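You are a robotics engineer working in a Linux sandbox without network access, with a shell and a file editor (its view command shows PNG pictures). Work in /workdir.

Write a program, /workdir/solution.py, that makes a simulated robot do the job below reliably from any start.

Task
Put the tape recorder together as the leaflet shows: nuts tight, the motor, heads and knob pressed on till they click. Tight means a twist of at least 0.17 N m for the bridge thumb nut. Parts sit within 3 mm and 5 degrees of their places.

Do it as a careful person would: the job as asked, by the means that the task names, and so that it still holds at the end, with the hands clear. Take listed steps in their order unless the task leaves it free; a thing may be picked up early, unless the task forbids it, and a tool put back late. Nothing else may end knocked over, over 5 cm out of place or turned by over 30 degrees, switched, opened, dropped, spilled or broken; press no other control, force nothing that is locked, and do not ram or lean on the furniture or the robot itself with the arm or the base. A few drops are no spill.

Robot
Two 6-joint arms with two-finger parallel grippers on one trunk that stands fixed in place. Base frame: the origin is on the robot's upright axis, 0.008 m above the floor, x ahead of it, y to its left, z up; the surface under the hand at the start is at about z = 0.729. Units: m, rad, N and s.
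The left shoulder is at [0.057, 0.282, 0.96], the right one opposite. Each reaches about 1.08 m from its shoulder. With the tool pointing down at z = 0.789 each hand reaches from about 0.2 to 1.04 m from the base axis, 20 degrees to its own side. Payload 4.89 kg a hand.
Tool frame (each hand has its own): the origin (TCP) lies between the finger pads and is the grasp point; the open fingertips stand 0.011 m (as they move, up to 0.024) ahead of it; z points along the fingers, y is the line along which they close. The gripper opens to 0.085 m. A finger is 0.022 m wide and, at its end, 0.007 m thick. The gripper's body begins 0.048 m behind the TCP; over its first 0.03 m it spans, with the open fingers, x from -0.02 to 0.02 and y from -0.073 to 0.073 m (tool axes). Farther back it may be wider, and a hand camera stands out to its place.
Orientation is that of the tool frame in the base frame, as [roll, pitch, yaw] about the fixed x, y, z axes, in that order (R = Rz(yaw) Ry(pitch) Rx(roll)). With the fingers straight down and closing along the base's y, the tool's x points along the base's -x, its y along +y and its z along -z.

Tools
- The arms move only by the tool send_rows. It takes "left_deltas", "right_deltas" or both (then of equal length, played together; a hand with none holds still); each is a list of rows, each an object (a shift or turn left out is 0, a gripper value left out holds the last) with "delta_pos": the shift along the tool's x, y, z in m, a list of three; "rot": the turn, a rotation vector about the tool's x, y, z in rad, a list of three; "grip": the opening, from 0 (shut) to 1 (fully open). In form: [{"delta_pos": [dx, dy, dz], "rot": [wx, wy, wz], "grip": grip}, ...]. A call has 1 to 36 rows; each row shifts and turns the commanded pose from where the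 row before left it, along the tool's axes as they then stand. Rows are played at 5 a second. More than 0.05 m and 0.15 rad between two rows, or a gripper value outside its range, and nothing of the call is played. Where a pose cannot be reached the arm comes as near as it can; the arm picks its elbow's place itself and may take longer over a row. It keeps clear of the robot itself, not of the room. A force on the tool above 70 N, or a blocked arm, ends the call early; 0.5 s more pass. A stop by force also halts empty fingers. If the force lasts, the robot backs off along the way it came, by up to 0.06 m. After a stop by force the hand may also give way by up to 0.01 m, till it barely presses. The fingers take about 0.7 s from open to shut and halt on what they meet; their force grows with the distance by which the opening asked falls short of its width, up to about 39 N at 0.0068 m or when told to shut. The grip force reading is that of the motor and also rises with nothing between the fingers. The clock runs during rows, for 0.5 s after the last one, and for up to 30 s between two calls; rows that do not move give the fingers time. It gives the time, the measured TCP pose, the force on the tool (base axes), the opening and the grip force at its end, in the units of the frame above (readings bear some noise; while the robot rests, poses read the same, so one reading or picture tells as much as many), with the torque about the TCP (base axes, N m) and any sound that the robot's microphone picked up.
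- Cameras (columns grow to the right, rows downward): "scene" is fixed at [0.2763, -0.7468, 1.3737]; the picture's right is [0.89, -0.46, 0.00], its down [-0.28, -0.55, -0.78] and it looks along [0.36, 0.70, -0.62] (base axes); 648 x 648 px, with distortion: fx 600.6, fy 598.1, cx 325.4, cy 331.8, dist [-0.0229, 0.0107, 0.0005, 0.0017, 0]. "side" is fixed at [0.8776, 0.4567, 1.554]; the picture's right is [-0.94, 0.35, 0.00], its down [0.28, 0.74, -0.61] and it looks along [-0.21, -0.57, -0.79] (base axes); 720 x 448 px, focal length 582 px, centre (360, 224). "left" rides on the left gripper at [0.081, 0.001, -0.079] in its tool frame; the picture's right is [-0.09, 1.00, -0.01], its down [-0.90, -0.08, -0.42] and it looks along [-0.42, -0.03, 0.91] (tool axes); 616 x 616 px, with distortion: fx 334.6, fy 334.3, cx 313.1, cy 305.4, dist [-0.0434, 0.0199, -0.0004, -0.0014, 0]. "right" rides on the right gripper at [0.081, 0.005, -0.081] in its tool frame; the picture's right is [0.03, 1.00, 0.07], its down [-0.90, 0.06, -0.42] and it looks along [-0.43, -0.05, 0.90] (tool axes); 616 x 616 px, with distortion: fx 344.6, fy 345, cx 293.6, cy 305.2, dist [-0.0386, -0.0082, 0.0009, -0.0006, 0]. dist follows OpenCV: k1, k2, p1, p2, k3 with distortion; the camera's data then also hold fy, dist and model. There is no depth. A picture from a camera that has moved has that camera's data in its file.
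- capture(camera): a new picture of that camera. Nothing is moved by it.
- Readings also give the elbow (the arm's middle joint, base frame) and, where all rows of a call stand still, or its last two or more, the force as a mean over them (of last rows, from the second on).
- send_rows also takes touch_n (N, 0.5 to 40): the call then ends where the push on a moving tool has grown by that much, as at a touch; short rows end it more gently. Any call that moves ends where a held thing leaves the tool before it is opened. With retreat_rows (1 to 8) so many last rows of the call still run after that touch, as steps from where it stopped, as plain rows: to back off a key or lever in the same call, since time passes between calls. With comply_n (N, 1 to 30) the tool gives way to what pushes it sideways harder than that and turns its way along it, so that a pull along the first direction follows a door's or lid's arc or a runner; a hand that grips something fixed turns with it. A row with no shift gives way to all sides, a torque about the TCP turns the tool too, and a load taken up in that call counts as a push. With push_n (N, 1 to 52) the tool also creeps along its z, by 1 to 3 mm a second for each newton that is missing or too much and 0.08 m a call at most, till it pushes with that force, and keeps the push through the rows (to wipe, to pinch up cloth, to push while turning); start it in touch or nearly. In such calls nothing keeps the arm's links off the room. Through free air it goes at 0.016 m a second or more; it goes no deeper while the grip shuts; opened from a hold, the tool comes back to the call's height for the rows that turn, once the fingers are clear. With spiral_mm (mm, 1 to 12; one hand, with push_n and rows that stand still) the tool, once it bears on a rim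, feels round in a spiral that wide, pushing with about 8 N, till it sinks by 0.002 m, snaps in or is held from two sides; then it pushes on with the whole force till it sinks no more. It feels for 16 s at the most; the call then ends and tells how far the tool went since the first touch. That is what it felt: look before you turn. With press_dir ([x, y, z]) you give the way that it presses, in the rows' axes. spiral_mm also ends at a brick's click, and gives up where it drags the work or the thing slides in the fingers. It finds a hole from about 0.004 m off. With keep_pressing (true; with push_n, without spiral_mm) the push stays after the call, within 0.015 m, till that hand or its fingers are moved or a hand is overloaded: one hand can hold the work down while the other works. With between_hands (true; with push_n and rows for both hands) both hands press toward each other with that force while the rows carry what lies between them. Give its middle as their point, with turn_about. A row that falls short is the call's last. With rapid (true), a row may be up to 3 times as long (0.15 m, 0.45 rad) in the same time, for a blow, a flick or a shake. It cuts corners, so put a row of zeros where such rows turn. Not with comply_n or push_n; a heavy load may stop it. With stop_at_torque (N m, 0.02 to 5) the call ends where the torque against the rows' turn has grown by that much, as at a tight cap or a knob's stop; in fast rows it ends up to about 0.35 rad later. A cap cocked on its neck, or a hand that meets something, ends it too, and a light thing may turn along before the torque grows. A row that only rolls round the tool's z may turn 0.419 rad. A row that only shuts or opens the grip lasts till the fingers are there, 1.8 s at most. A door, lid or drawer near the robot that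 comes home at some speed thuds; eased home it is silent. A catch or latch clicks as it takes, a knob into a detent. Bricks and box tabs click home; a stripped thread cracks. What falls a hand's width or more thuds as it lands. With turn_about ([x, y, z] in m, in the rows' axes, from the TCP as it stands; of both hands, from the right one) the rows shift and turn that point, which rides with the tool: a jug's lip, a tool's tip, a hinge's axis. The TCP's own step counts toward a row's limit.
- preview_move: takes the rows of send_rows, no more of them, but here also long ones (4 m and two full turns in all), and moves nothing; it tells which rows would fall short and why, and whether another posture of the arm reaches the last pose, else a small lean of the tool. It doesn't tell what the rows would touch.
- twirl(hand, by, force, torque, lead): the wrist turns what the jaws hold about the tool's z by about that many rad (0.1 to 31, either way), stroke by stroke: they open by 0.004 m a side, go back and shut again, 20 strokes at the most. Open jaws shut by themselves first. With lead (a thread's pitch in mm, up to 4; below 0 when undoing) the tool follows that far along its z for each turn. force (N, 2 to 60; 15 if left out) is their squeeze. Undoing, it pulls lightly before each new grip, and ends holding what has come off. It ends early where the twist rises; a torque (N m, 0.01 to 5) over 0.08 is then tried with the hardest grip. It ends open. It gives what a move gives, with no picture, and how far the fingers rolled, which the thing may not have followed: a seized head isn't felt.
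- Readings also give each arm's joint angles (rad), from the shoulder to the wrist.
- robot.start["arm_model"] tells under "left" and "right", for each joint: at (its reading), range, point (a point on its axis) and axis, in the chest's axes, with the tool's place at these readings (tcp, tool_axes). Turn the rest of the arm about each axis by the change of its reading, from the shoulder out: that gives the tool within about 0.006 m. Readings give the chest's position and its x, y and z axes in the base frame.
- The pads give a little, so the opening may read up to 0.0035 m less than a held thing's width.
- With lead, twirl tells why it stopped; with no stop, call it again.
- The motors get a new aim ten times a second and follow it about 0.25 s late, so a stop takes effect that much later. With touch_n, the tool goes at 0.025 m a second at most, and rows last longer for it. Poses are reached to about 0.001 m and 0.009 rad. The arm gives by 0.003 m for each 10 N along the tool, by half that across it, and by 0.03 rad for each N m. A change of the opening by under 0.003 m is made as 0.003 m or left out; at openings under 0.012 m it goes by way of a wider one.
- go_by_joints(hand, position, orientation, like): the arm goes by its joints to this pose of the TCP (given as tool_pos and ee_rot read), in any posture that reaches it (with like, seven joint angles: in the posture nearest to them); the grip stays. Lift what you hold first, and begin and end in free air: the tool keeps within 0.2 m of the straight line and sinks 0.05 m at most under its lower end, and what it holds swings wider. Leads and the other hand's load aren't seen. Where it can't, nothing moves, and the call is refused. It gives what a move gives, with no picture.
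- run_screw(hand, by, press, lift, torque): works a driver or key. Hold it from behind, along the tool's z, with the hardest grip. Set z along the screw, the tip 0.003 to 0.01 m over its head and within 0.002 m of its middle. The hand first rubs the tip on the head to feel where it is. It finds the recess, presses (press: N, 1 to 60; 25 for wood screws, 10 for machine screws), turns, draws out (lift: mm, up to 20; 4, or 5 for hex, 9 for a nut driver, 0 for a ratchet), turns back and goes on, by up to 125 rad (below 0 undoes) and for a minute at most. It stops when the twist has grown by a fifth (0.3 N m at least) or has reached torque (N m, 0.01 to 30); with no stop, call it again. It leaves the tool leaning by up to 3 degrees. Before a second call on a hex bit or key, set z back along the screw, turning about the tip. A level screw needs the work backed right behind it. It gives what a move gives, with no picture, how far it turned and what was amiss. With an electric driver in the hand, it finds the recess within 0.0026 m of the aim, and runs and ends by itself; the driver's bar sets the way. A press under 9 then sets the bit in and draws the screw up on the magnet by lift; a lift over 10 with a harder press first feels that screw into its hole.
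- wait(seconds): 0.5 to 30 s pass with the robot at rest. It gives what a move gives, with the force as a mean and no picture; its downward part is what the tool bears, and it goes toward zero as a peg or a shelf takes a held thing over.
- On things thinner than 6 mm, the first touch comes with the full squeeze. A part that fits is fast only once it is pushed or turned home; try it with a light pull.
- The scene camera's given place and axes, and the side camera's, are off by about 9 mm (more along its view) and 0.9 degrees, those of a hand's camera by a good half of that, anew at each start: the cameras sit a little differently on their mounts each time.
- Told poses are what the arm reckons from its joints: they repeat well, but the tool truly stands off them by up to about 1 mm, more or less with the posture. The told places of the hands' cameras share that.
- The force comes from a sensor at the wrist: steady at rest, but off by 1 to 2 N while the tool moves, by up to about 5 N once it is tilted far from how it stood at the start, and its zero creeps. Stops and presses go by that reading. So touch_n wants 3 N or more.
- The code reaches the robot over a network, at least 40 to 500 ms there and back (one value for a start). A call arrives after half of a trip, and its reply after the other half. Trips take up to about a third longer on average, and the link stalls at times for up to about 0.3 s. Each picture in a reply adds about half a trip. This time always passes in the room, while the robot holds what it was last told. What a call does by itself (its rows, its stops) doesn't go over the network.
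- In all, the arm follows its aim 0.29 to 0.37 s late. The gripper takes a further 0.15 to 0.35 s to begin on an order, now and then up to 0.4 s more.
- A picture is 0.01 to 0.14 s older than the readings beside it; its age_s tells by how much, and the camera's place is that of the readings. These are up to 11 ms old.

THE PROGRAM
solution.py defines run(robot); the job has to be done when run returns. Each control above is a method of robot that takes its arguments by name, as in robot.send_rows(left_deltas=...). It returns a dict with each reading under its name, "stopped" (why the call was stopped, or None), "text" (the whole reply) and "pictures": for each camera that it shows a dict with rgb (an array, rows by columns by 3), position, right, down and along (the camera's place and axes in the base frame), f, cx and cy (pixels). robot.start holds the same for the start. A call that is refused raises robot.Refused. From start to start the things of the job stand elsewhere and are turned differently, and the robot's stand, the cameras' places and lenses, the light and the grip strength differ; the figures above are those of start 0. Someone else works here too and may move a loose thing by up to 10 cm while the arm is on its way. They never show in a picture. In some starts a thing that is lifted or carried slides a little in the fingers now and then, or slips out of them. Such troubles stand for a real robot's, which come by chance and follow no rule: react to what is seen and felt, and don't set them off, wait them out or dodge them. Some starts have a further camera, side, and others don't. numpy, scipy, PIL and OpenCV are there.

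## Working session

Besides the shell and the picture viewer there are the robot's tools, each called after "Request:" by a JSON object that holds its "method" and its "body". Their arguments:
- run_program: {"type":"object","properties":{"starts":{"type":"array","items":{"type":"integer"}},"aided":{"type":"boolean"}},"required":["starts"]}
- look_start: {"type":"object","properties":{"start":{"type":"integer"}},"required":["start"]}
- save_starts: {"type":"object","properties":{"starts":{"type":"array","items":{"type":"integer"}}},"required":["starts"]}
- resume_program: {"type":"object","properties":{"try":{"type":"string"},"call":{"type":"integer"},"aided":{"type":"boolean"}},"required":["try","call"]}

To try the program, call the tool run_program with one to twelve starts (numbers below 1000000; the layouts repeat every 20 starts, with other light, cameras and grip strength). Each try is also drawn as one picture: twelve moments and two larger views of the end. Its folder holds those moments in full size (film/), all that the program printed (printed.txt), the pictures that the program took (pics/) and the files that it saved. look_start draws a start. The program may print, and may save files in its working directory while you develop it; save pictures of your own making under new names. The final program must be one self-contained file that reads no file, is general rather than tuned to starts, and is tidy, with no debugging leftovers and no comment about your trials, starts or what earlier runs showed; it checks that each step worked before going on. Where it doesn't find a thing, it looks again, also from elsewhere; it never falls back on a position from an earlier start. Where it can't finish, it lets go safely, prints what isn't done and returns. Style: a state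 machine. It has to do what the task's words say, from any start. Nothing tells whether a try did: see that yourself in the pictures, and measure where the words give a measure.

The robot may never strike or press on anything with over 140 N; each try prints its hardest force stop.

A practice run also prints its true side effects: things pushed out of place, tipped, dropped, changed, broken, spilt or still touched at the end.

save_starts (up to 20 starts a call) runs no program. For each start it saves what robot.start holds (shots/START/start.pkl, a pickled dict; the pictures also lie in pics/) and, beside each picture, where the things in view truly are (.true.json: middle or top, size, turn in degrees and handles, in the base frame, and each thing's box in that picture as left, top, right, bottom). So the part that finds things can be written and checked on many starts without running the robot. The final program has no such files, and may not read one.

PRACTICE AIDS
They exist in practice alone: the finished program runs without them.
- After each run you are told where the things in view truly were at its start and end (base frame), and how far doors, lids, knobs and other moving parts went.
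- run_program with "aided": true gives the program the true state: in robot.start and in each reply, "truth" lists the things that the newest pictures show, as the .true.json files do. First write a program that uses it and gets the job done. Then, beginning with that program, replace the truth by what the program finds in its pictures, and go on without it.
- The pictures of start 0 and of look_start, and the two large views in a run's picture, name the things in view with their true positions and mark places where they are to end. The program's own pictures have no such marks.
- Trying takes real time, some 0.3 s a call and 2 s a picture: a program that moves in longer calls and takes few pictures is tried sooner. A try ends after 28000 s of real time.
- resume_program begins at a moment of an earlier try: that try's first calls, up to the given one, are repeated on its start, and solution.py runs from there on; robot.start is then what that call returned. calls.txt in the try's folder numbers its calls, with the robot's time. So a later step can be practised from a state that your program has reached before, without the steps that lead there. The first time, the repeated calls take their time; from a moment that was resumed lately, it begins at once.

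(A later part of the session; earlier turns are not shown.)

```bash
cd /workdir && cat parts/30_vision.py parts/40_arm.py
```

```text
# ---------------------------------------------------------------------------------------------------------- pictures

EDGE_NOISE = 0.7  # pixels
FAINT = 0.018  # the slope of the log brightness, per cell, below which an edge is lost in the grain
DIRECTIONS = 12
COMPASS = np.array([(np.cos(angle), np.sin(angle), 0) for angle in full_circle(16) + np.pi / 16])
AROUND = np.array(list(itertools.product((-1, 0, 1), repeat=3)))
ANY = (-999, 999)
SOFTNESS = (7, 0.12, 0.2)
PAINTS = {  # ranges of hue, saturation and brightness, where the mat is a grey of brightness one
    'red': ((-16, 10), (0.33, 1), ANY), 'orange': ((12, 33), (0.55, 1), ANY), 'tan': ((14, 36), (0.25, 0.6), ANY),
    'brass': ((29, 56), (0.26, 1), ANY), 'yellow': ((34, 58), (0.45, 1), ANY), 'green': ((118, 158), (0.22, 1), ANY),
    'blue': ((204, 228), (0.38, 1), ANY), 'cream': (ANY, (0, 0.2), (0.6, 9)), 'steel': (ANY, (0, 0.13), (0.3, 9)),
    'white': (ANY, (0, 0.1), (0.7, 9)), 'dark': (ANY, (0, 0.2), (0, 1.1)), 'black': (ANY, ANY, (0, 0.5))}


class View:
    """A picture of a hand's camera, with the state of that hand."""

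    def __init__(self, picture, arm, finger_margin):
        self.arm, self.tool, self.gap = arm, arm.tool.copy(), arm.gap
        self.fingers, self.finger_margin, self.loads = Shape(finger_pieces(arm.gap)), finger_margin, []
        self.image = cv2.GaussianBlur(np.asarray(picture['rgb'], np.float32), (0, 0), 0.7)
        axes = np.column_stack([picture['right'], picture['down'], picture['along']])
        self.told = pose(picture['position'], Rotation.from_matrix(axes).as_matrix())
        self.focal = np.array([picture['f'], picture.get('fy', picture['f'])])
        self.centre = np.array([picture['cx'], picture['cy']])
        self.lens = np.asarray(picture.get('dist', np.zeros(5)), float)

    @property
    def frame(self):
        return self.told @ self.arm.camera_fix

    @property
    def eye(self):
        return self.frame[:3, 3]

    def project(self, points):
        points = apply(inverse(self.frame), points)
        depth = np.maximum(points[..., 2], 1e-3)
        x, y = np.clip(points[..., 0] / depth, -1.5, 1.5), np.clip(points[..., 1] / depth, -1.5, 1.5)
        k1, k2, p1, p2, k3 = self.lens
        square = x * x + y * y
        radial = 1 + square * (k1 + square * (k2 + square * k3))
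        return np.stack([x * radial + 2 * p1 * x * y + p2 * (square + 2 * x * x),
                         y * radial + 2 * p2 * x * y + p1 * (square + 2 * y * y)], axis=-1) * self.focal + self.centre

    def rays(self, pixels):
        plane = cv2.undistortPoints(((pixels - self.centre) / self.focal)[:, None], np.eye(3), self.lens)[:, 0]
        return unit(np.column_stack([plane, np.ones(len(plane))])) @ self.frame[:3, :3].T

    def shows(self, points):
        """Which points lie in the picture, clear of the fingers and of what they hold."""
        to_tool, pixels = inverse(self.tool), self.project(points)
        return ((pixels > 6) & (pixels < np.array(self.image.shape[1::-1]) - 7)).all(axis=1) \
            & ~self.fingers.hides(apply(to_tool, points), apply(to_tool, self.eye), self.finger_margin) \
            & in_sight(points, self.eye, self.loads)

    def sample(self, pixels):
        places = np.asarray(pixels, np.float32).reshape(len(pixels), -1, 2)
        colours = cv2.remap(self.image, places, None, cv2.INTER_CUBIC, borderMode=cv2.BORDER_REPLICATE)
        return colours.reshape(*pixels.shape[:-1], 3)

    def snap(self, pixels, normals, reach):
        """How far along each normal the nearest clear edge lies, in pixels, and how much that is worth."""
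        steps = np.arange(-reach - 1, reach + 1.01, 0.5)
        along = normals[:, ::-1] * (1, -1)
        places = pixels[:, None, None] + steps[:, None, None] * normals[:, None, None] \
            + np.array([[-1], [0], [1]]) * along[:, None, None]
        profile = self.sample(places).mean(axis=2)
        slope = np.linalg.norm(profile[:, 2:] - profile[:, :-2], axis=2)
        before, peak, after, steps = slope[:, :-2], slope[:, 1:-1], slope[:, 2:], steps[2:-2]
        merit = np.where((peak >= before) & (peak > after), np.sqrt(peak) * np.exp(-0.7 * (steps / reach) ** 2), 0)
        best = np.arange(len(pixels)), merit.argmax(axis=1)
        before, peak, after, found = before[best], peak[best], after[best], merit[best] > 0
        offsets = np.where(found, steps[best[1]] + (before - after) / 4 / np.minimum(before - 2 * peak + after, -1e-6), 0)
        return offsets, found * peak ** 2 / (peak ** 2 + 64) / (1 + (offsets / (0.3 * reach)) ** 2)

    def measure(self, points, ways, reach):
        """For points on edges: pixels gained across the edge per metre moved, pixels missing, and weights."""
        pixels = self.project(points)
        slopes = np.stack([self.project(points + axis * 1e-5) - pixels for axis in np.eye(3)], axis=1) / 1e-5
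        along = (slopes * ways[:, :, None]).sum(axis=1)
        normals = unit(along)[:, ::-1] * (1, -1)
        offsets, weights = self.snap(pixels, normals, reach) if len(points) else (np.zeros(0), np.zeros(0))
        return (slopes * normals[:, None]).sum(axis=2), offsets, weights / EDGE_NOISE ** 2


@dataclass(eq=False)
class Thing:
    """A part where it was seen."""
    kind: Kind
    shape: Shape
    frame: np.ndarray
    score: float = 0.0

    @property
    def middle(self):
        return apply(self.frame, self.shape.middle)

    @property
    def tilt(self):
        return angle_between(self.frame[:3, 2], UP)

    @property
    def corners(self):
        return apply(self.frame, self.shape.edge_points)

    def at(self, frame):
        return Thing(self.kind, self.shape, frame)

    def turned(self, axes):
        """The thing turned in its own frame, about its middle."""
        return self.at(self.frame @ pose(self.shape.middle, axes) @ pose(-self.shape.middle))

    def hides(self, points, eye, margin=-0.1 * MM):
        back = inverse(self.frame)
        return self.shape.hides(apply(back, points), apply(back, eye), margin)

    def outline(self, eye):
        """The points and directions of the edges that the thing turns to the eye."""
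        eye = apply(inverse(self.frame), eye)
        points, ways = self.shape.edges(eye)
        seen = ~self.shape.hides(points, eye)
        return apply(self.frame, points[seen]), ways[seen] @ self.frame[:3, :3].T


def in_sight(points, eye, blockers):
    seen = np.ones(len(points), bool)
    for blocker in blockers:
        seen &= ~blocker.hides(points, eye, 0.8 * MM)
    return seen


def edge_terms(thing, view, reach, blockers=()):
    points, ways = thing.outline(view.eye)
    seen = view.shows(points) & in_sight(points, view.eye, blockers)
    return (points[seen], *view.measure(points[seen], ways[seen], reach))


def motion_columns(points, slopes, frame):
    """What a small shift and turn in a frame does to the edges' offsets."""
    return np.hstack([slopes @ frame[:3, :3], np.cross(points - frame[:3, 3], slopes) @ frame[:3, :3]])


def motion(values):
    return pose(values[:3], turn(values[3:6]))


def solve(terms, values, spreads):
    """One step of weighted least squares, with the values drawn toward zero by their spreads."""
    columns, offsets, weights = (np.concatenate(column) for column in zip(*terms))
    stiffness = 1 / np.asarray(spreads) ** 2
    return values + np.linalg.solve(columns.T @ (columns * weights[:, None]) + np.diag(stiffness),
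                                    columns.T @ (offsets * weights) - stiffness * values)


def fit(thing, views, freedom, blockers=(), reaches=(4, 3, 2, 2), axes=np.eye(3)):
    """Moves the thing till its edges lie on those in the views. Its freedom is in mm and degrees, along the axes."""
    pivot, first, values = pose(thing.middle, axes), thing.frame, np.zeros(6)
    for reach in reaches if views else ():
        terms = []
        for view in views:
            points, slopes, offsets, weights = edge_terms(thing, view, reach, blockers)
            terms.append((motion_columns(points, slopes, pivot), offsets, weights))
        values = solve(terms, values, np.array(freedom) * np.repeat((MM, DEG), 3))
        thing.frame = pivot @ motion(values) @ inverse(pivot) @ first
    return thing


class Overhead:
    """A patch of a view, redrawn as from straight above, in which a thing's likeness can be slid about."""

    def __init__(self, view, middle, span, margin, cell, stride=1):
        self.view, self.middle, self.cell, self.stride = view, np.array(middle, float), cell, stride
        self.span, self.margin = int(span / cell), int(margin / cell)
        steps = np.arange(-self.span - self.margin, self.span + self.margin + 1) * cell
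        self.grid = self.middle + steps[:, None, None] * X + steps[:, None] * Y
        coarse = self.grid[::4, ::4]
        shown = view.shows(coarse.reshape(-1, 3)).reshape(coarse.shape[:2])
        self.shown = cv2.resize(shown.astype(np.float32), self.grid.shape[:2]) > 0.99
        self.colours = np.maximum(view.sample(view.project(self.grid)) / view.arm.mat_colour, 0.01).astype(np.float32)
        self.paints = {}

    def paint(self, name):
        """How well each cell's hue, saturation and brightness suit a paint."""
        if name not in self.paints:
            hue, saturation, brightness = cv2.split(cv2.cvtColor(self.colours, cv2.COLOR_RGB2HSV))
            match = 1.0
            for value, (low, high), soft in zip(((hue + 60) % 360 - 60, saturation, brightness), PAINTS[name], SOFTNESS):
                match = match * np.clip(1 + np.minimum(value - low, high - value) / soft, 0, 1)
            self.paints[name] = np.where(self.shown, match, np.float32(0.4))
        return self.paints[name]

    def has(self, name):
        """Whether something with edges shows a paint."""
        return cv2.blur(self.paint(name) * (1 - self.plain) * self.shown, (7, 7)).max() > 0.15

    def contrast(self):
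        """The products of the colour slopes along x and y, without those of soft shadows."""
        levels = np.log(self.colours + 0.15)
        levels = cv2.GaussianBlur(levels, (0, 0), 0.6) - cv2.GaussianBlur(levels, (0, 0), 4)
        along_x, along_y = np.gradient(levels, axis=(0, 1))
        return [(a * b).sum(axis=2) for a, b in ((along_x, along_x), (along_x, along_y), (along_y, along_y))]

    def plain(self):
        xx, _, yy = self.contrast
        return np.where(self.shown, 1 / (1 + ((xx + yy) / (3 * FAINT) ** 2) ** 2), np.float32(0.7))

    def edges(self):
        """For each direction, how clearly an edge runs that way through each cell."""
        xx, xy, yy = self.contrast
        whole = (xx + yy + FAINT ** 2 + 0.3 * cv2.GaussianBlur(xx + yy, (0, 0), 2.5)) / 1.1
        maps = []
        for angle in np.arange(DIRECTIONS) * np.pi / DIRECTIONS:
            cosine, sine = float(np.cos(angle)), float(np.sin(angle))
            across = (xx * sine ** 2 - 2 * xy * sine * cosine + yy * cosine ** 2) / whole
            clear = np.where(self.shown, np.minimum(across, 1) ** 3, np.float32(0.25))
            maps.append(cv2.dilate(clear, np.ones((2 * self.stride - 1,) * 2)))
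        return maps

    def cells(self, points):
        """Where the points appear, in cells from the middle."""
        eye = self.view.eye
        rays = points - eye
        return (eye + rays * (self.middle[2] - eye[2]) / rays[:, 2:] - self.middle)[:, :2] / self.cell

    def slide(self, maps, points):
        """The mean of the maps at the points, for every level shift within the span."""
        size, stride = 2 * self.span + 1, self.stride
        corners = np.clip(np.rint(self.cells(points)).astype(int) + self.margin, 0, 2 * self.margin)
        total = np.zeros((size, size), np.float32)[::stride, ::stride].copy()
        for values, (row, column) in zip(maps, corners.tolist()):
            total += values[row:row + size:stride, column:column + size:stride]
        return total / max(len(points), 1)

    def tracing(self, points, ways):
        """How clearly edges run through the points, for every shift; those across the main direction must show too."""
        angles = heading((self.cells(points + ways * 1e-4) - self.cells(points)).T)
        directions = np.rint(angles / np.pi * DIRECTIONS).astype(int) % DIRECTIONS
        main = np.cos(2 * angles - np.angle(np.exp(2j * angles).sum())) > 0
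        along, across = (self.slide([self.edges[each] for each in directions[group]], points[group])
                         for group in (main, ~main))
        return 2 * along * across / (along + across + 1e-6)

    def likeness(self, thing, blockers=()):
        """How much the patch looks like the thing, by its edges, paints and plain surroundings, for every shift."""
        eye = self.view.eye
        points, ways = thing.outline(eye)
        seen = in_sight(points, eye, blockers)
        scores = self.tracing(points[seen], ways[seen])
        spots = apply(thing.frame, thing.shape.spots)
        seen = ~thing.hides(spots, eye) & in_sight(spots, eye, blockers)
        for name in PAINTS.keys() & set(thing.shape.paints[seen]):
            scores *= 0.15 + 0.85 * self.slide(itertools.repeat(self.paint(name)),
                                               spots[seen & (thing.shape.paints == name)])
        around = points[(self.cells(points) @ COMPASS[:, :2].T).argmax(axis=0)] + COMPASS * 6 * self.cell
        return scores * (0.3 + 0.7 * self.slide(itertools.repeat(self.plain), around))

    def peak(self, scores):
        """The best score and the shift that gives it."""
        index = np.unravel_index(scores.argmax(), scores.shape)
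        return float(scores[index]), np.append((np.array(index) * self.stride - self.span) * self.cell, 0)


# -------------------------------------------------------------------------------------------------------------- arms

ROW_STEP, ROW_TURN, ROWS_PER_CALL = 0.045, 0.14, 36
FULL_GAP = 0.085
SQUEEZE = 0.009  # how far the opening asked falls short of a width for the full grip
STILL = {'delta_pos': [0, 0, 0]}


class Slipped(Exception):
    """The held part has left the fingers."""


class Blocked(Exception):
    """The hand did not get where it was sent."""


def grip_row(gap):
    return {'grip': float(np.clip(gap / FULL_GAP, 0, 1))}


def roll_rows(angle, count):
    return [{'rot': [0, 0, float(angle / count)]}] * count


class Arm:
    """One arm with its gripper and camera. Each move starts from the measured pose, which takes out earlier errors."""

    def __init__(self, robot, side):
        self.robot, self.side = robot, side
        self.sign = 1 if side == 'left' else -1
        self.parking = pose((0.4, self.sign * 0.45, 1.035), tool_axes(0))
        self.camera_fix = np.eye(4)
        self.mat_colour = np.full(3, 145.0)
        self.held_gap, self.clicked = None, False
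        self.read(robot.start)
        model = robot.start['arm_model'][side]
        points = np.array(model['point']) + robot.start['chest position']
        across = np.array(model['axis'][1])
        self.base = points[0]
        self.upper_arm, self.forearm = (np.linalg.norm(np.cross(points[b] - points[a], across))
                                        for a, b in ((1, 3), (3, 4)))
        self.side_step = (points[6] - points[0]) @ across
        self.wrist_step = abs((points[6] - points[5]) @ model['axis'][5])
        self.hand_length = abs((np.array(model['tcp']) - model['point'][5]) @ model['axis'][6])

    def read(self, reply):
        def reading(name):
            return reply[f'{self.side}_{name}']
        self.tool = pose(reading('tool_pos'), Rotation.from_euler('xyz', reading('ee_rot')).as_matrix())
        self.force, self.gap, self.stopped = np.array(reading('ft_force')), reading('finger_gap'), reply['stopped'] or ''
        self.clicked |= any(sound in str(reply.get('heard')) for sound in ('snap', 'click'))
        if self.held_gap and ('left the tool' in self.stopped or self.gap < self.held_gap - 0.005):
            self.held_gap = None
            raise Slipped

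    def posture(self, tool):
        """The arm's heading and the places of its wrist joints for a tool pose."""
        outer = tool[:3, 3] - self.hand_length * tool[:3, 2]
        way = heading(outer - self.base) - np.arcsin(self.side_step / max(apart(outer, self.base), 0.2))
        across = np.array([-np.sin(way), np.cos(way), 0])
        middle = outer + self.wrist_step * unit(np.cross(across, tool[:3, 2]))
        return way, outer, middle, middle - self.side_step * across

    def roll(self, tool):
        """The hand's turn against the arm's heading, which the last joint has to make."""
        return wrapped(tool_yaw(tool) - self.posture(tool)[0])

    def slack(self, tool):
        """How much farther the arm could stretch."""
        return self.upper_arm + self.forearm - np.linalg.norm(self.posture(tool)[3] - self.base)

    def within_reach(self, tool, slack):
        """The tool pose drawn toward the shoulder till the arm has that much slack."""
        while self.slack(tool) < slack and apart(tool[:3, 3], self.base) > 0.5:
            tool = shifted(tool, unit((self.base - tool[:3, 3]) * (1, 1, 0)) * max(slack - self.slack(tool), MM))
        return tool

    def strain(self, tool):
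        """Zero for an easy pose, one at the end of the arm's reach or of its wrist's turn."""
        slack = self.slack(tool)
        return max(0.0, (0.046 - slack) / 0.04, (slack - 0.557) / 0.08, (abs(self.roll(tool)) - 120 * DEG) / (40 * DEG))

    def effort(self, tool):
        """What a pose costs the arm; it likes its own side, and keeps away from where the other hand waits."""
        strain = max(self.strain(tool), 2.0 - apart(self.posture(tool)[1], self.parking[:3, 3] * (1, -1, 1)) / 0.17)
        across = max(0.0, -self.sign * tool[1, 3])
        return np.inf if strain >= 1 else 2 * strain ** 2 + 0.05 * abs(self.roll(tool)) + across

    def route(self, start, goal, step=ROW_STEP):
        """Poses, a row apart, on the straight way; the hand turns the way round that its last joint allows."""
        spin = self.roll(goal) + self.posture(goal)[0] - self.roll(start) - self.posture(start)[0]
        tilt = turn_vector((turn(UP * spin) @ start[:3, :3]).T @ goal[:3, :3])
        shift = goal[:3, 3] - start[:3, 3]
        count = int(np.ceil(max(np.linalg.norm(shift) / step, np.hypot(spin, np.linalg.norm(tilt)) / ROW_TURN, 1)))
        return [pose(start[:3, 3] + shift * part, turn(UP * spin * part) @ start[:3, :3] @ turn(tilt * part))
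                for part in np.linspace(0, 1, count + 1)]

    def send(self, rows, **options):
        self.read(self.robot.send_rows(**{f'{self.side}_deltas': rows}, **options))

    def move(self, *goals, step=ROW_STEP, gap=None, **options):
        """Goes through the goals on straight lines and tells whether it got there without a stop."""
        poses = [self.tool]
        for goal in goals:
            poses += self.route(poses[-1], goal, step)[1:]
        steps = [inverse(before) @ after for before, after in zip(poses, poses[1:])]
        rows = [{'delta_pos': each[:3, 3].tolist(), 'rot': turn_vector(each[:3, :3]).tolist()} for each in steps]
        if gap is not None:
            rows[0].update(grip_row(gap))
        for first in range(0, len(rows), ROWS_PER_CALL):
            self.send(rows[first:first + ROWS_PER_CALL], **options)
            if self.stopped:
                return False
        return True

    def lift(self, height, step=0.01, **options):
        return self.move(shifted(self.tool, UP * height), step=step, **options)

    def sink(self, level, force, step=0.003):
        """Goes straight down to a level, or till it touches; gives how far above the level it stands."""
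        self.lift(level - self.tool[2, 3], step, touch_n=force)
        return self.tool[2, 3] - level

    def settle(self, goal):
        """Goes to the goal and takes out what is missing; the arm follows only whole millimetres."""
        self.move(goal)
        for _ in range(2):
            missing = goal[:3, 3] - self.tool[:3, 3]
            if np.abs(missing[:2]).max() > 0.6 * MM:
                self.move(shifted(self.tool, np.round(missing, 3)))

    def grip(self, gap):
        self.send([grip_row(gap)])

    def let_go(self, play):
        self.held_gap = None
        self.grip(self.gap + play)

    def look(self, finger_margin=4 * MM):
        self.read(self.robot.wait(seconds=0.5))
        return View(self.robot.capture(camera=self.side)['pictures'][self.side], self, finger_margin)
```

```bash
cd /workdir && cat parts/45_finding.py
```

```text
# ---------------------------------------------------------------------------------------------------- finding things

def nearest_views(views, points, count, blockers=()):
    """The views that show most of the points, from nearest and not from low down."""
    middle, worth = points.mean(axis=0), {}
    for view in views:
        if len(views) == 1 or angle_between(view.eye - middle, UP) < 66 * DEG:
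            share = (view.shows(points) & in_sight(points + UP * 0.003, view.eye, blockers)).mean()
            if share > 0.3:
                worth[view] = share ** 2 / np.linalg.norm(view.eye - middle)
    return sorted(worth, key=worth.get, reverse=True)[:count]


def grade(thing, views, blockers=()):
    """Scores the thing where it is, by the better of the nearest views that show it."""
    scores = []
    for view in nearest_views(views, thing.corners[::3], 4, blockers):
        cell = np.clip(np.linalg.norm(view.eye - thing.middle) / 330, 0.6 * MM, 1.2 * MM)
        patch = Overhead(view, thing.middle, 1.2 * MM, thing.shape.extent + 0.015, cell)
        scores.append(patch.likeness(thing, blockers).max())
    thing.score = float(sum(sorted(scores)[-3:]) / np.clip(len(scores), 2 if len(views) > 3 else 1, 3))
    return thing


def edge_matches(thing, views, blockers):
    """From zero to one, how well the views bear out each point of the thing's edges that they should show."""
    return np.concatenate([[], *[edge_terms(thing, view, 3, blockers)[3] for view in views]]) * EDGE_NOISE ** 2


def shading(thing, view):
    """How much darker than their surroundings a view shows the marks and sockets that the thing turns to it."""
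    shape, total = thing.shape, 0.0
    for piece, middle, half in zip(shape.pieces, shape.middles, shape.halves):
        if piece.paint == SHADE:
            ring = np.unique([way for way in AROUND * (half > 0) if way.any()], axis=0)
            points = apply(thing.frame, middle + ring * np.array([0.65 * half, half + 1.2 * MM])[:, None])
            facing = abs(unit(view.eye - thing.middle) @ thing.frame[:3, half.argmin()])
            if facing > 0.2 and not thing.hides(points[0], view.eye).any():
                inner, outer = np.log(view.sample(view.project(points)).max(axis=2) + 10)
                total += facing * (np.median(outer) - inner.mean() - 0.02)
    return total


def evidence(thing, views, blockers=()):
    """Counts for the thing each of its edges and marks that the views show, and against it each that they lack."""
    return (edge_matches(thing, views, blockers) - 0.25).sum() + 100 * sum(shading(thing, view) for view in views)


def support(things, views, blockers=()):
    """The share of the things' edges that the views bear out; few edges in sight count for less."""
    matches = np.concatenate([edge_matches(thing, views, {*things, *blockers} - {thing}) for thing in things])
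    return matches.sum() / (len(matches) + 10)


def rim_sightings(view, middle, span, scales):
    """Where the case's red rim may lie in a view: poses with their scales, either way round."""
    patch = Overhead(view, middle + UP * WASHER * MM, span, 0.165, 1.3 * MM, 3)
    red = cv2.dilate(patch.paint('red'), np.ones((7, 7), np.uint8))
    steps = np.linspace(-0.9, 0.9, 10)
    square = np.array([(a, b, 0) for step in steps for side in (-1, 1) for a, b in ((step, side), (side, step))])
    found = []
    for scale, yaw in itertools.product(scales, np.arange(0, 180, 3) * DEG):
        frame = pose(patch.middle, turn(UP * yaw))
        rim, inside = (patch.slide([red] * len(square), apply(frame, square * size * scale * MM))
                       for size in ((114.5, 79, 0), (102, 66, 0)))
        score, shift = patch.peak(cv2.GaussianBlur(rim - inside, (0, 0), 0.7))
        found.append((score, shift, yaw, scale))
    score, shift, yaw, scale = max(found, key=lambda entry: entry[0])
    return [(pose(middle + shift, turn(UP * (yaw + flip))), scale) for flip in (0, np.pi) if score > 0.25]


def find_case(views, middle, span, scales):
    """The likeliest case in any of the views, with its scale."""
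    found = [(Thing(CASE, None, None), 1.0)]
    for view in views:
        for frame, scale in rim_sightings(view, middle, span, scales):
            case = lock_on(Thing(CASE, Shape(CASE.pieces, scale), frame), view, 0.008, 0.012)
            found.append((grade(case, [view]), scale))
    return max(found, key=lambda entry: entry[0].score)


def pad_terms(view, reach):
    """The edges of the open finger pads that stand out against the table."""
    tip = tip_reach(view.gap) - 0.4 * MM
    edges = [((-10.6 * MM, 0, tip + z * MM), UP) for z in np.linspace(-33, -6, 10)]
    edges += [((x * MM, 0, tip), X) for x in np.linspace(-6, 6, 8)]
    points = np.array([point + Y * side * view.gap / 2 for side in (-1, 1) for point, _ in edges])
    ways = np.array([way for _, way in edges] * 2)
    points = apply(view.tool, points)
    return (points, *view.measure(points, ways @ view.tool[:3, :3].T, reach))


def lock_on(case, view, span, depth):
    """The case as this view alone shows it, within a level span and a depth of where it is thought to be."""
    patch = Overhead(view, case.frame[:3, 3] + UP * WASHER * MM, span, 0.17, 1.3 * MM)
    lifts = np.outer(np.arange(-depth, depth + 1e-6, 0.003), unit(view.eye - case.middle))
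    _, shift, lift = max([(*patch.peak(patch.likeness(case.at(shifted(case.frame, lift)))), lift) for lift in lifts],
                         key=lambda entry: entry[0])
    return fit(case.at(shifted(case.frame, shift + lift)), [view], (4, 4, 4, 1, 1, 2), reaches=(3, 3, 2, 2, 2))


def calibrate(arm, views, case, scale):
    """Finds how a hand's camera sits on its bracket, from the case and the finger pads; gives the case and its scale.

    The unknowns are the case's pose and scale, the camera's seat, and a small error of the arm in each view.
    """
    spreads = [0.03] * 3 + [0.002, 0.002, 0.1, 0.05] + [0.005] * 3 + [0.01] * 3 + ([3e-4] * 3 + [7e-4] * 3) * len(views)
    values, first_frame, first_told = np.zeros(len(spreads)), case.frame, [view.told for view in views]
    for pad_reach in (0, 0, 10, 7, 5, 3, 2, 2):
        terms = []
        for index, view in enumerate(views):
            seen = case if pad_reach else lock_on(case, view, 0.025, 0.006 if values.any() else 0.03)
            points, slopes, offsets, weights = edge_terms(seen, view, 2)
            thought = apply(case.frame @ inverse(seen.frame), points)
            columns = np.zeros((len(points), len(values)))
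            columns[:, :6] = motion_columns(thought, slopes, case.frame)
            columns[:, 6] = (slopes * (thought - case.frame[:3, 3])).sum(axis=1)
            columns[:, 7:13] = columns[:, 13 + 6 * index:19 + 6 * index] = -motion_columns(thought, slopes, view.frame)
            terms.append((columns, offsets + (slopes * (points - thought)).sum(axis=1), weights))
            if pad_reach:
                points, slopes, offsets, weights = pad_terms(view, pad_reach)
                columns = np.zeros((len(points), len(values)))
                columns[:, 7:13] = -motion_columns(points, slopes, view.frame)
                terms.append((columns, offsets, weights / len(views)))
        values = solve(terms, values, spreads)
        case = Thing(CASE, Shape(CASE.pieces, scale * (1 + values[6])), first_frame @ motion(values))
        arm.camera_fix = motion(values[7:])
        for index, view in enumerate(views):
            told = first_told[index] @ motion(values[13 + 6 * index:])
            view.tool, view.told = told @ inverse(view.told) @ view.tool, told
    return case, scale * (1 + values[6])


def learn_mat_colour(arm, views, level):
    places = np.array([(x, y, level) for x in np.arange(0.45, 0.85, 0.01) for y in np.arange(-0.3, 0.3, 0.01)])
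    arm.mat_colour = np.median(np.vstack([view.sample(view.project(places))[view.shows(places)]
                                          for view in views if view.arm is arm]), axis=0)


def resting_pose(shape, axes, place):
    """The pose of a shape so turned that lies with its middle over a place."""
    middle = axes @ shape.middle
    return pose(place - np.array([middle[0], middle[1], (shape.edge_points @ axes[2]).min()]), axes)


def sightings(patch, kind, shape, rests, level, blockers=()):
    """The likeliest few poses of a kind in a patch, on a top at that level."""
    if not patch.has(kind.key_paint):
        return []
    found = []
    for rest in rests:
        yaws = full_circle(91 if kind is BRIDGE else 1 if kind.is_round and rest % 180 == 0 else 24)
        frames = [resting_pose(shape, turn(UP * yaw) @ turn(X * rest * DEG), (*patch.middle[:2], level)) for yaw in yaws]
        stack = np.array([patch.likeness(Thing(kind, shape, frame), blockers) for frame in frames])
        scores = stack.max(axis=0)
        for _ in range(2):
            score, shift = patch.peak(scores)
            row, column = np.unravel_index(scores.argmax(), scores.shape)
            if score > 0.08:
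                found.append(Thing(kind, shape, shifted(frames[stack[:, row, column].argmax()], shift), score))
            cv2.circle(scores, (int(column), int(row)), int(0.015 / patch.cell), 0, -1)
    return found


def thin_out(things, count):
    """The best of the things, each well away from the better ones or lying another way."""
    kept = []
    for thing in sorted(things, key=lambda thing: -thing.score):
        if all(apart(thing.middle, other.middle) > 0.01 or angle_between(thing.frame[:3, 2], other.frame[:3, 2]) > 0.5
               for other in kept):
            kept.append(thing)
            if len(kept) == count:
                break
    return kept


class Space:
    """Places where a part's middle may be, with patches of some views in which it is looked for at all of them."""

    def __init__(self, places, views, shape, cell, stride=1):
        self.places, self.middle = places, (places.min(axis=0) + places.max(axis=0)) / 2
        span = np.ptp(places[:, :2], axis=0).max() / 2 + np.ptp(places[:, 2]) * 0.7
        self.patches = [Overhead(view, self.middle, span, 1.5 * shape.extent + 0.01, cell, stride) for view in views]
        self.cells = [np.rint((patch.cells(places) + patch.span) / stride).clip(0, 2 * patch.span // stride).astype(int)
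                      for patch in self.patches]

    def best(self, thing, blockers=()):
        """The thing, turned as it is, at the place where the views together show it best."""
        thing = thing.at(shifted(thing.frame, self.middle - thing.middle))
        scores = np.mean([patch.likeness(thing, blockers)[tuple(cells.T)]
                          for patch, cells in zip(self.patches, self.cells)], axis=0)
        return replace(thing, frame=shifted(thing.frame, self.places[scores.argmax()] - self.middle), score=scores.max())


def lattice(middle, halves, step):
    """Points, a step apart, that fill a box."""
    ranges = [np.arange(-round(half / step), round(half / step) + 1) * step for half in halves]
    return middle + np.stack(np.meshgrid(*ranges), axis=-1).reshape(-1, 3)


def any_turns(kind):
    """Turns that cover the ways in which a part can lie or lean."""
    if kind is BRIDGE:
        return [turn(UP * yaw) @ turn(X * tilt * DEG) for yaw in full_circle(91) for tilt in (0, 25, -25)]
    return [turn(UP * yaw) @ turn(X * tilt) @ turn(UP * roll) for tilt in np.arange(0, max(kind.rests) + 1, 22.5) * DEG
            for yaw in full_circle(max(1, round(20 * np.sin(tilt)))) for roll in full_circle(1 if kind.is_round else 6) / 2]


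def propped(thing, views, blockers):
    """The thing lifted and tilted as the views together show it best, for it may lie on something or lean on it."""
    stride = 1 + (thing.shape.extent > 0.03)
    space = Space(lattice(thing.middle, [0.007 * stride] * 3, stride * MM), views, thing.shape, MM, stride)
    reach = np.abs(thing.shape.edge_points - thing.shape.middle).max(axis=0)
    steps = np.diag(np.minimum(0.003 / np.sqrt(reach @ reach - reach ** 2), 8 * DEG))[:2 if thing.kind.is_round else 3]
    best, last = space.best(thing, blockers), None
    while best is not last:
        last = best
        best = max(last, *[space.best(last.turned(turn(step * times)), blockers) for step in steps for times in (1, -1, 2, -2)],
                   key=lambda each: each.score)
    return best


def refine(thing, views, blockers, tilting):
    """Fits and grades a sighting, and settles which way round it lies. It may tilt by about that many degrees."""
    near = nearest_views(views, thing.corners[::3], 5, blockers)
    twins = [thing.turned(turn(np.array(angles) * DEG)) for angles in thing.kind.twins]
    if thing.kind is BRIDGE and near:
        twins = [fit(propped(twin, near[:3], blockers), near, (5, 5, 5, 10, 10, 5), blockers, (7, 6, 5, 4, 3, 2, 2))
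                 for twin in twins]
    else:
        twins = [fit(twin, near, (3, 3, 1, tilting, tilting, 8), blockers) for twin in twins]
    return grade(max(twins, key=lambda twin: evidence(twin, near, blockers)), views, blockers)


def locate(thing, views, blockers):
    """The thing as close views show it near its supposed place, whichever way it lies."""
    likely = [thing]
    if views and thing.kind is not BRIDGE:
        space = Space(lattice(thing.middle, (0.012, 0.012, 0.006), MM), views, thing.shape, 0.8 * MM)
        likely += thin_out([space.best(thing.at(pose(axes=axes)), blockers) for axes in any_turns(thing.kind)], 3)
        likely += [propped(each, views, blockers) for each in likely]
    likely = [refine(each, views, blockers, 4) for each in likely]
    least = 0.75 * max(each.score for each in likely)
    return max((each for each in likely if each.score >= least), key=lambda each: evidence(each, views, blockers))


def in_fingers(part, view):
    """How well the view shows a held part, and the part as it sits between the fingers, where it may have slid."""
    axes, view.loads, view.finger_margin = view.tool[:3, :3], [], 0.7 * MM

    def fitted(slide, freedom, doubt):
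        seen = fit(part.at(shifted(part.frame, axes @ slide * MM)), [view], (*freedom, 0.2, 0.3, 0.3), axes=axes)
        return support([seen], [view]) - doubt, seen

    return max(fitted(0 * UP, (0.6, 0.2, 0.2), 0), *[fitted(UP * slide, (0.3, 0.2, 3), 0.04) for slide in range(-10, 11, 2)],
               *[fitted(X * slide, (3, 0.2, 0.3), 0.12) for slide in range(-8, 9, 2)], key=lambda entry: entry[0])


def standing_points(views, level):
    """Points high above the table, such as the leaflet's print, from features that two views share."""
    finder, matcher = cv2.SIFT_create(700), cv2.BFMatcher()
    features = []
    for view in views:
        keys, codes = finder.detectAndCompute(view.image.mean(axis=2).astype(np.uint8), None)
        if len(keys) > 1:
            features.append((view, view.rays(np.array([key.pt for key in keys])), codes))
    points = [np.empty((0, 3))]
    for (first, rays, codes), (second, other_rays, other_codes) in itertools.combinations(features, 2):
        base = second.eye - first.eye
        if first.arm is not second.arm or not 0.06 < np.linalg.norm(base) < 0.3:
            continue
        pairs = np.array([(best.queryIdx, best.trainIdx) for best, rival in matcher.knnMatch(codes, other_codes, 2)
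                          if best.distance < 0.75 * rival.distance], int).reshape(-1, 2)
        ours, theirs = rays[pairs[:, 0]], other_rays[pairs[:, 1]]
        normals = np.cross(ours, theirs)
        sines = np.maximum(np.linalg.norm(normals, axis=1), 1e-6)
        ranges = (np.cross(base, theirs) * normals).sum(axis=1) / sines ** 2
        meet = (np.abs(normals @ base) / sines < 2 * MM) & (sines > 0.12) & (ranges > 0.13) & (ranges < 0.8)
        points.append(first.eye + ours[meet] * ranges[meet, None])
    points = np.vstack(points)
    points = np.unique(np.round(points[(points[:, 2] > level + 0.045) & (points[:, 2] < level + 0.35)] / 0.008), axis=0)
    return 0.008 * points[cKDTree(points).query_ball_point(points, 4, return_length=True) >= 4]


def leaning_boards(points, level):
    """For each leaning board, such as the leaflet: points that fill it from the foot up, and points it may still reach."""
    chance, step = np.random.default_rng(0), 0.012
    while len(points) >= 18:
        trios = points[chance.integers(len(points), size=(600, 3))]
        normals = unit(np.cross(trios[:, 1] - trios[:, 0], trios[:, 2] - trios[:, 0]))
        leaning = (np.abs(np.abs(normals[:, 2]) - 0.5) < 0.2) & (normals[:, 0] * normals[:, 2] < -0.2)
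        on_planes = (np.abs(((points - trios[:, :1]) * normals[:, None]).sum(axis=2)) < 0.007) & leaning[:, None]
        face = points[on_planes[on_planes.sum(axis=1).argmax()]]
        if len(face) < 18:
            break
        middle = face.mean(axis=0)
        normal = np.linalg.svd(face - middle)[2][2]
        along = unit(np.cross(UP, normal))
        slope = np.cross(normal, along)
        lanes = np.unique(np.rint((face - middle) @ along / step)[:, None] + np.arange(-4, 5))
        sure = np.isin(lanes - 3, lanes) & np.isin(lanes + 3, lanes)
        feet = middle - slope * (middle[2] - level) / slope[2] + np.outer(lanes * step, along)
        rows = np.array([feet + slope * (1, 1, part) * rise for rise in np.arange(0, 0.33, step) for part in (1, 0.6, 0.3)])
        yield rows[:, sure].reshape(-1, 3), rows[:, ~sure].reshape(-1, 3)
        points = points[np.abs((points - middle) @ normal) > 0.02]
```

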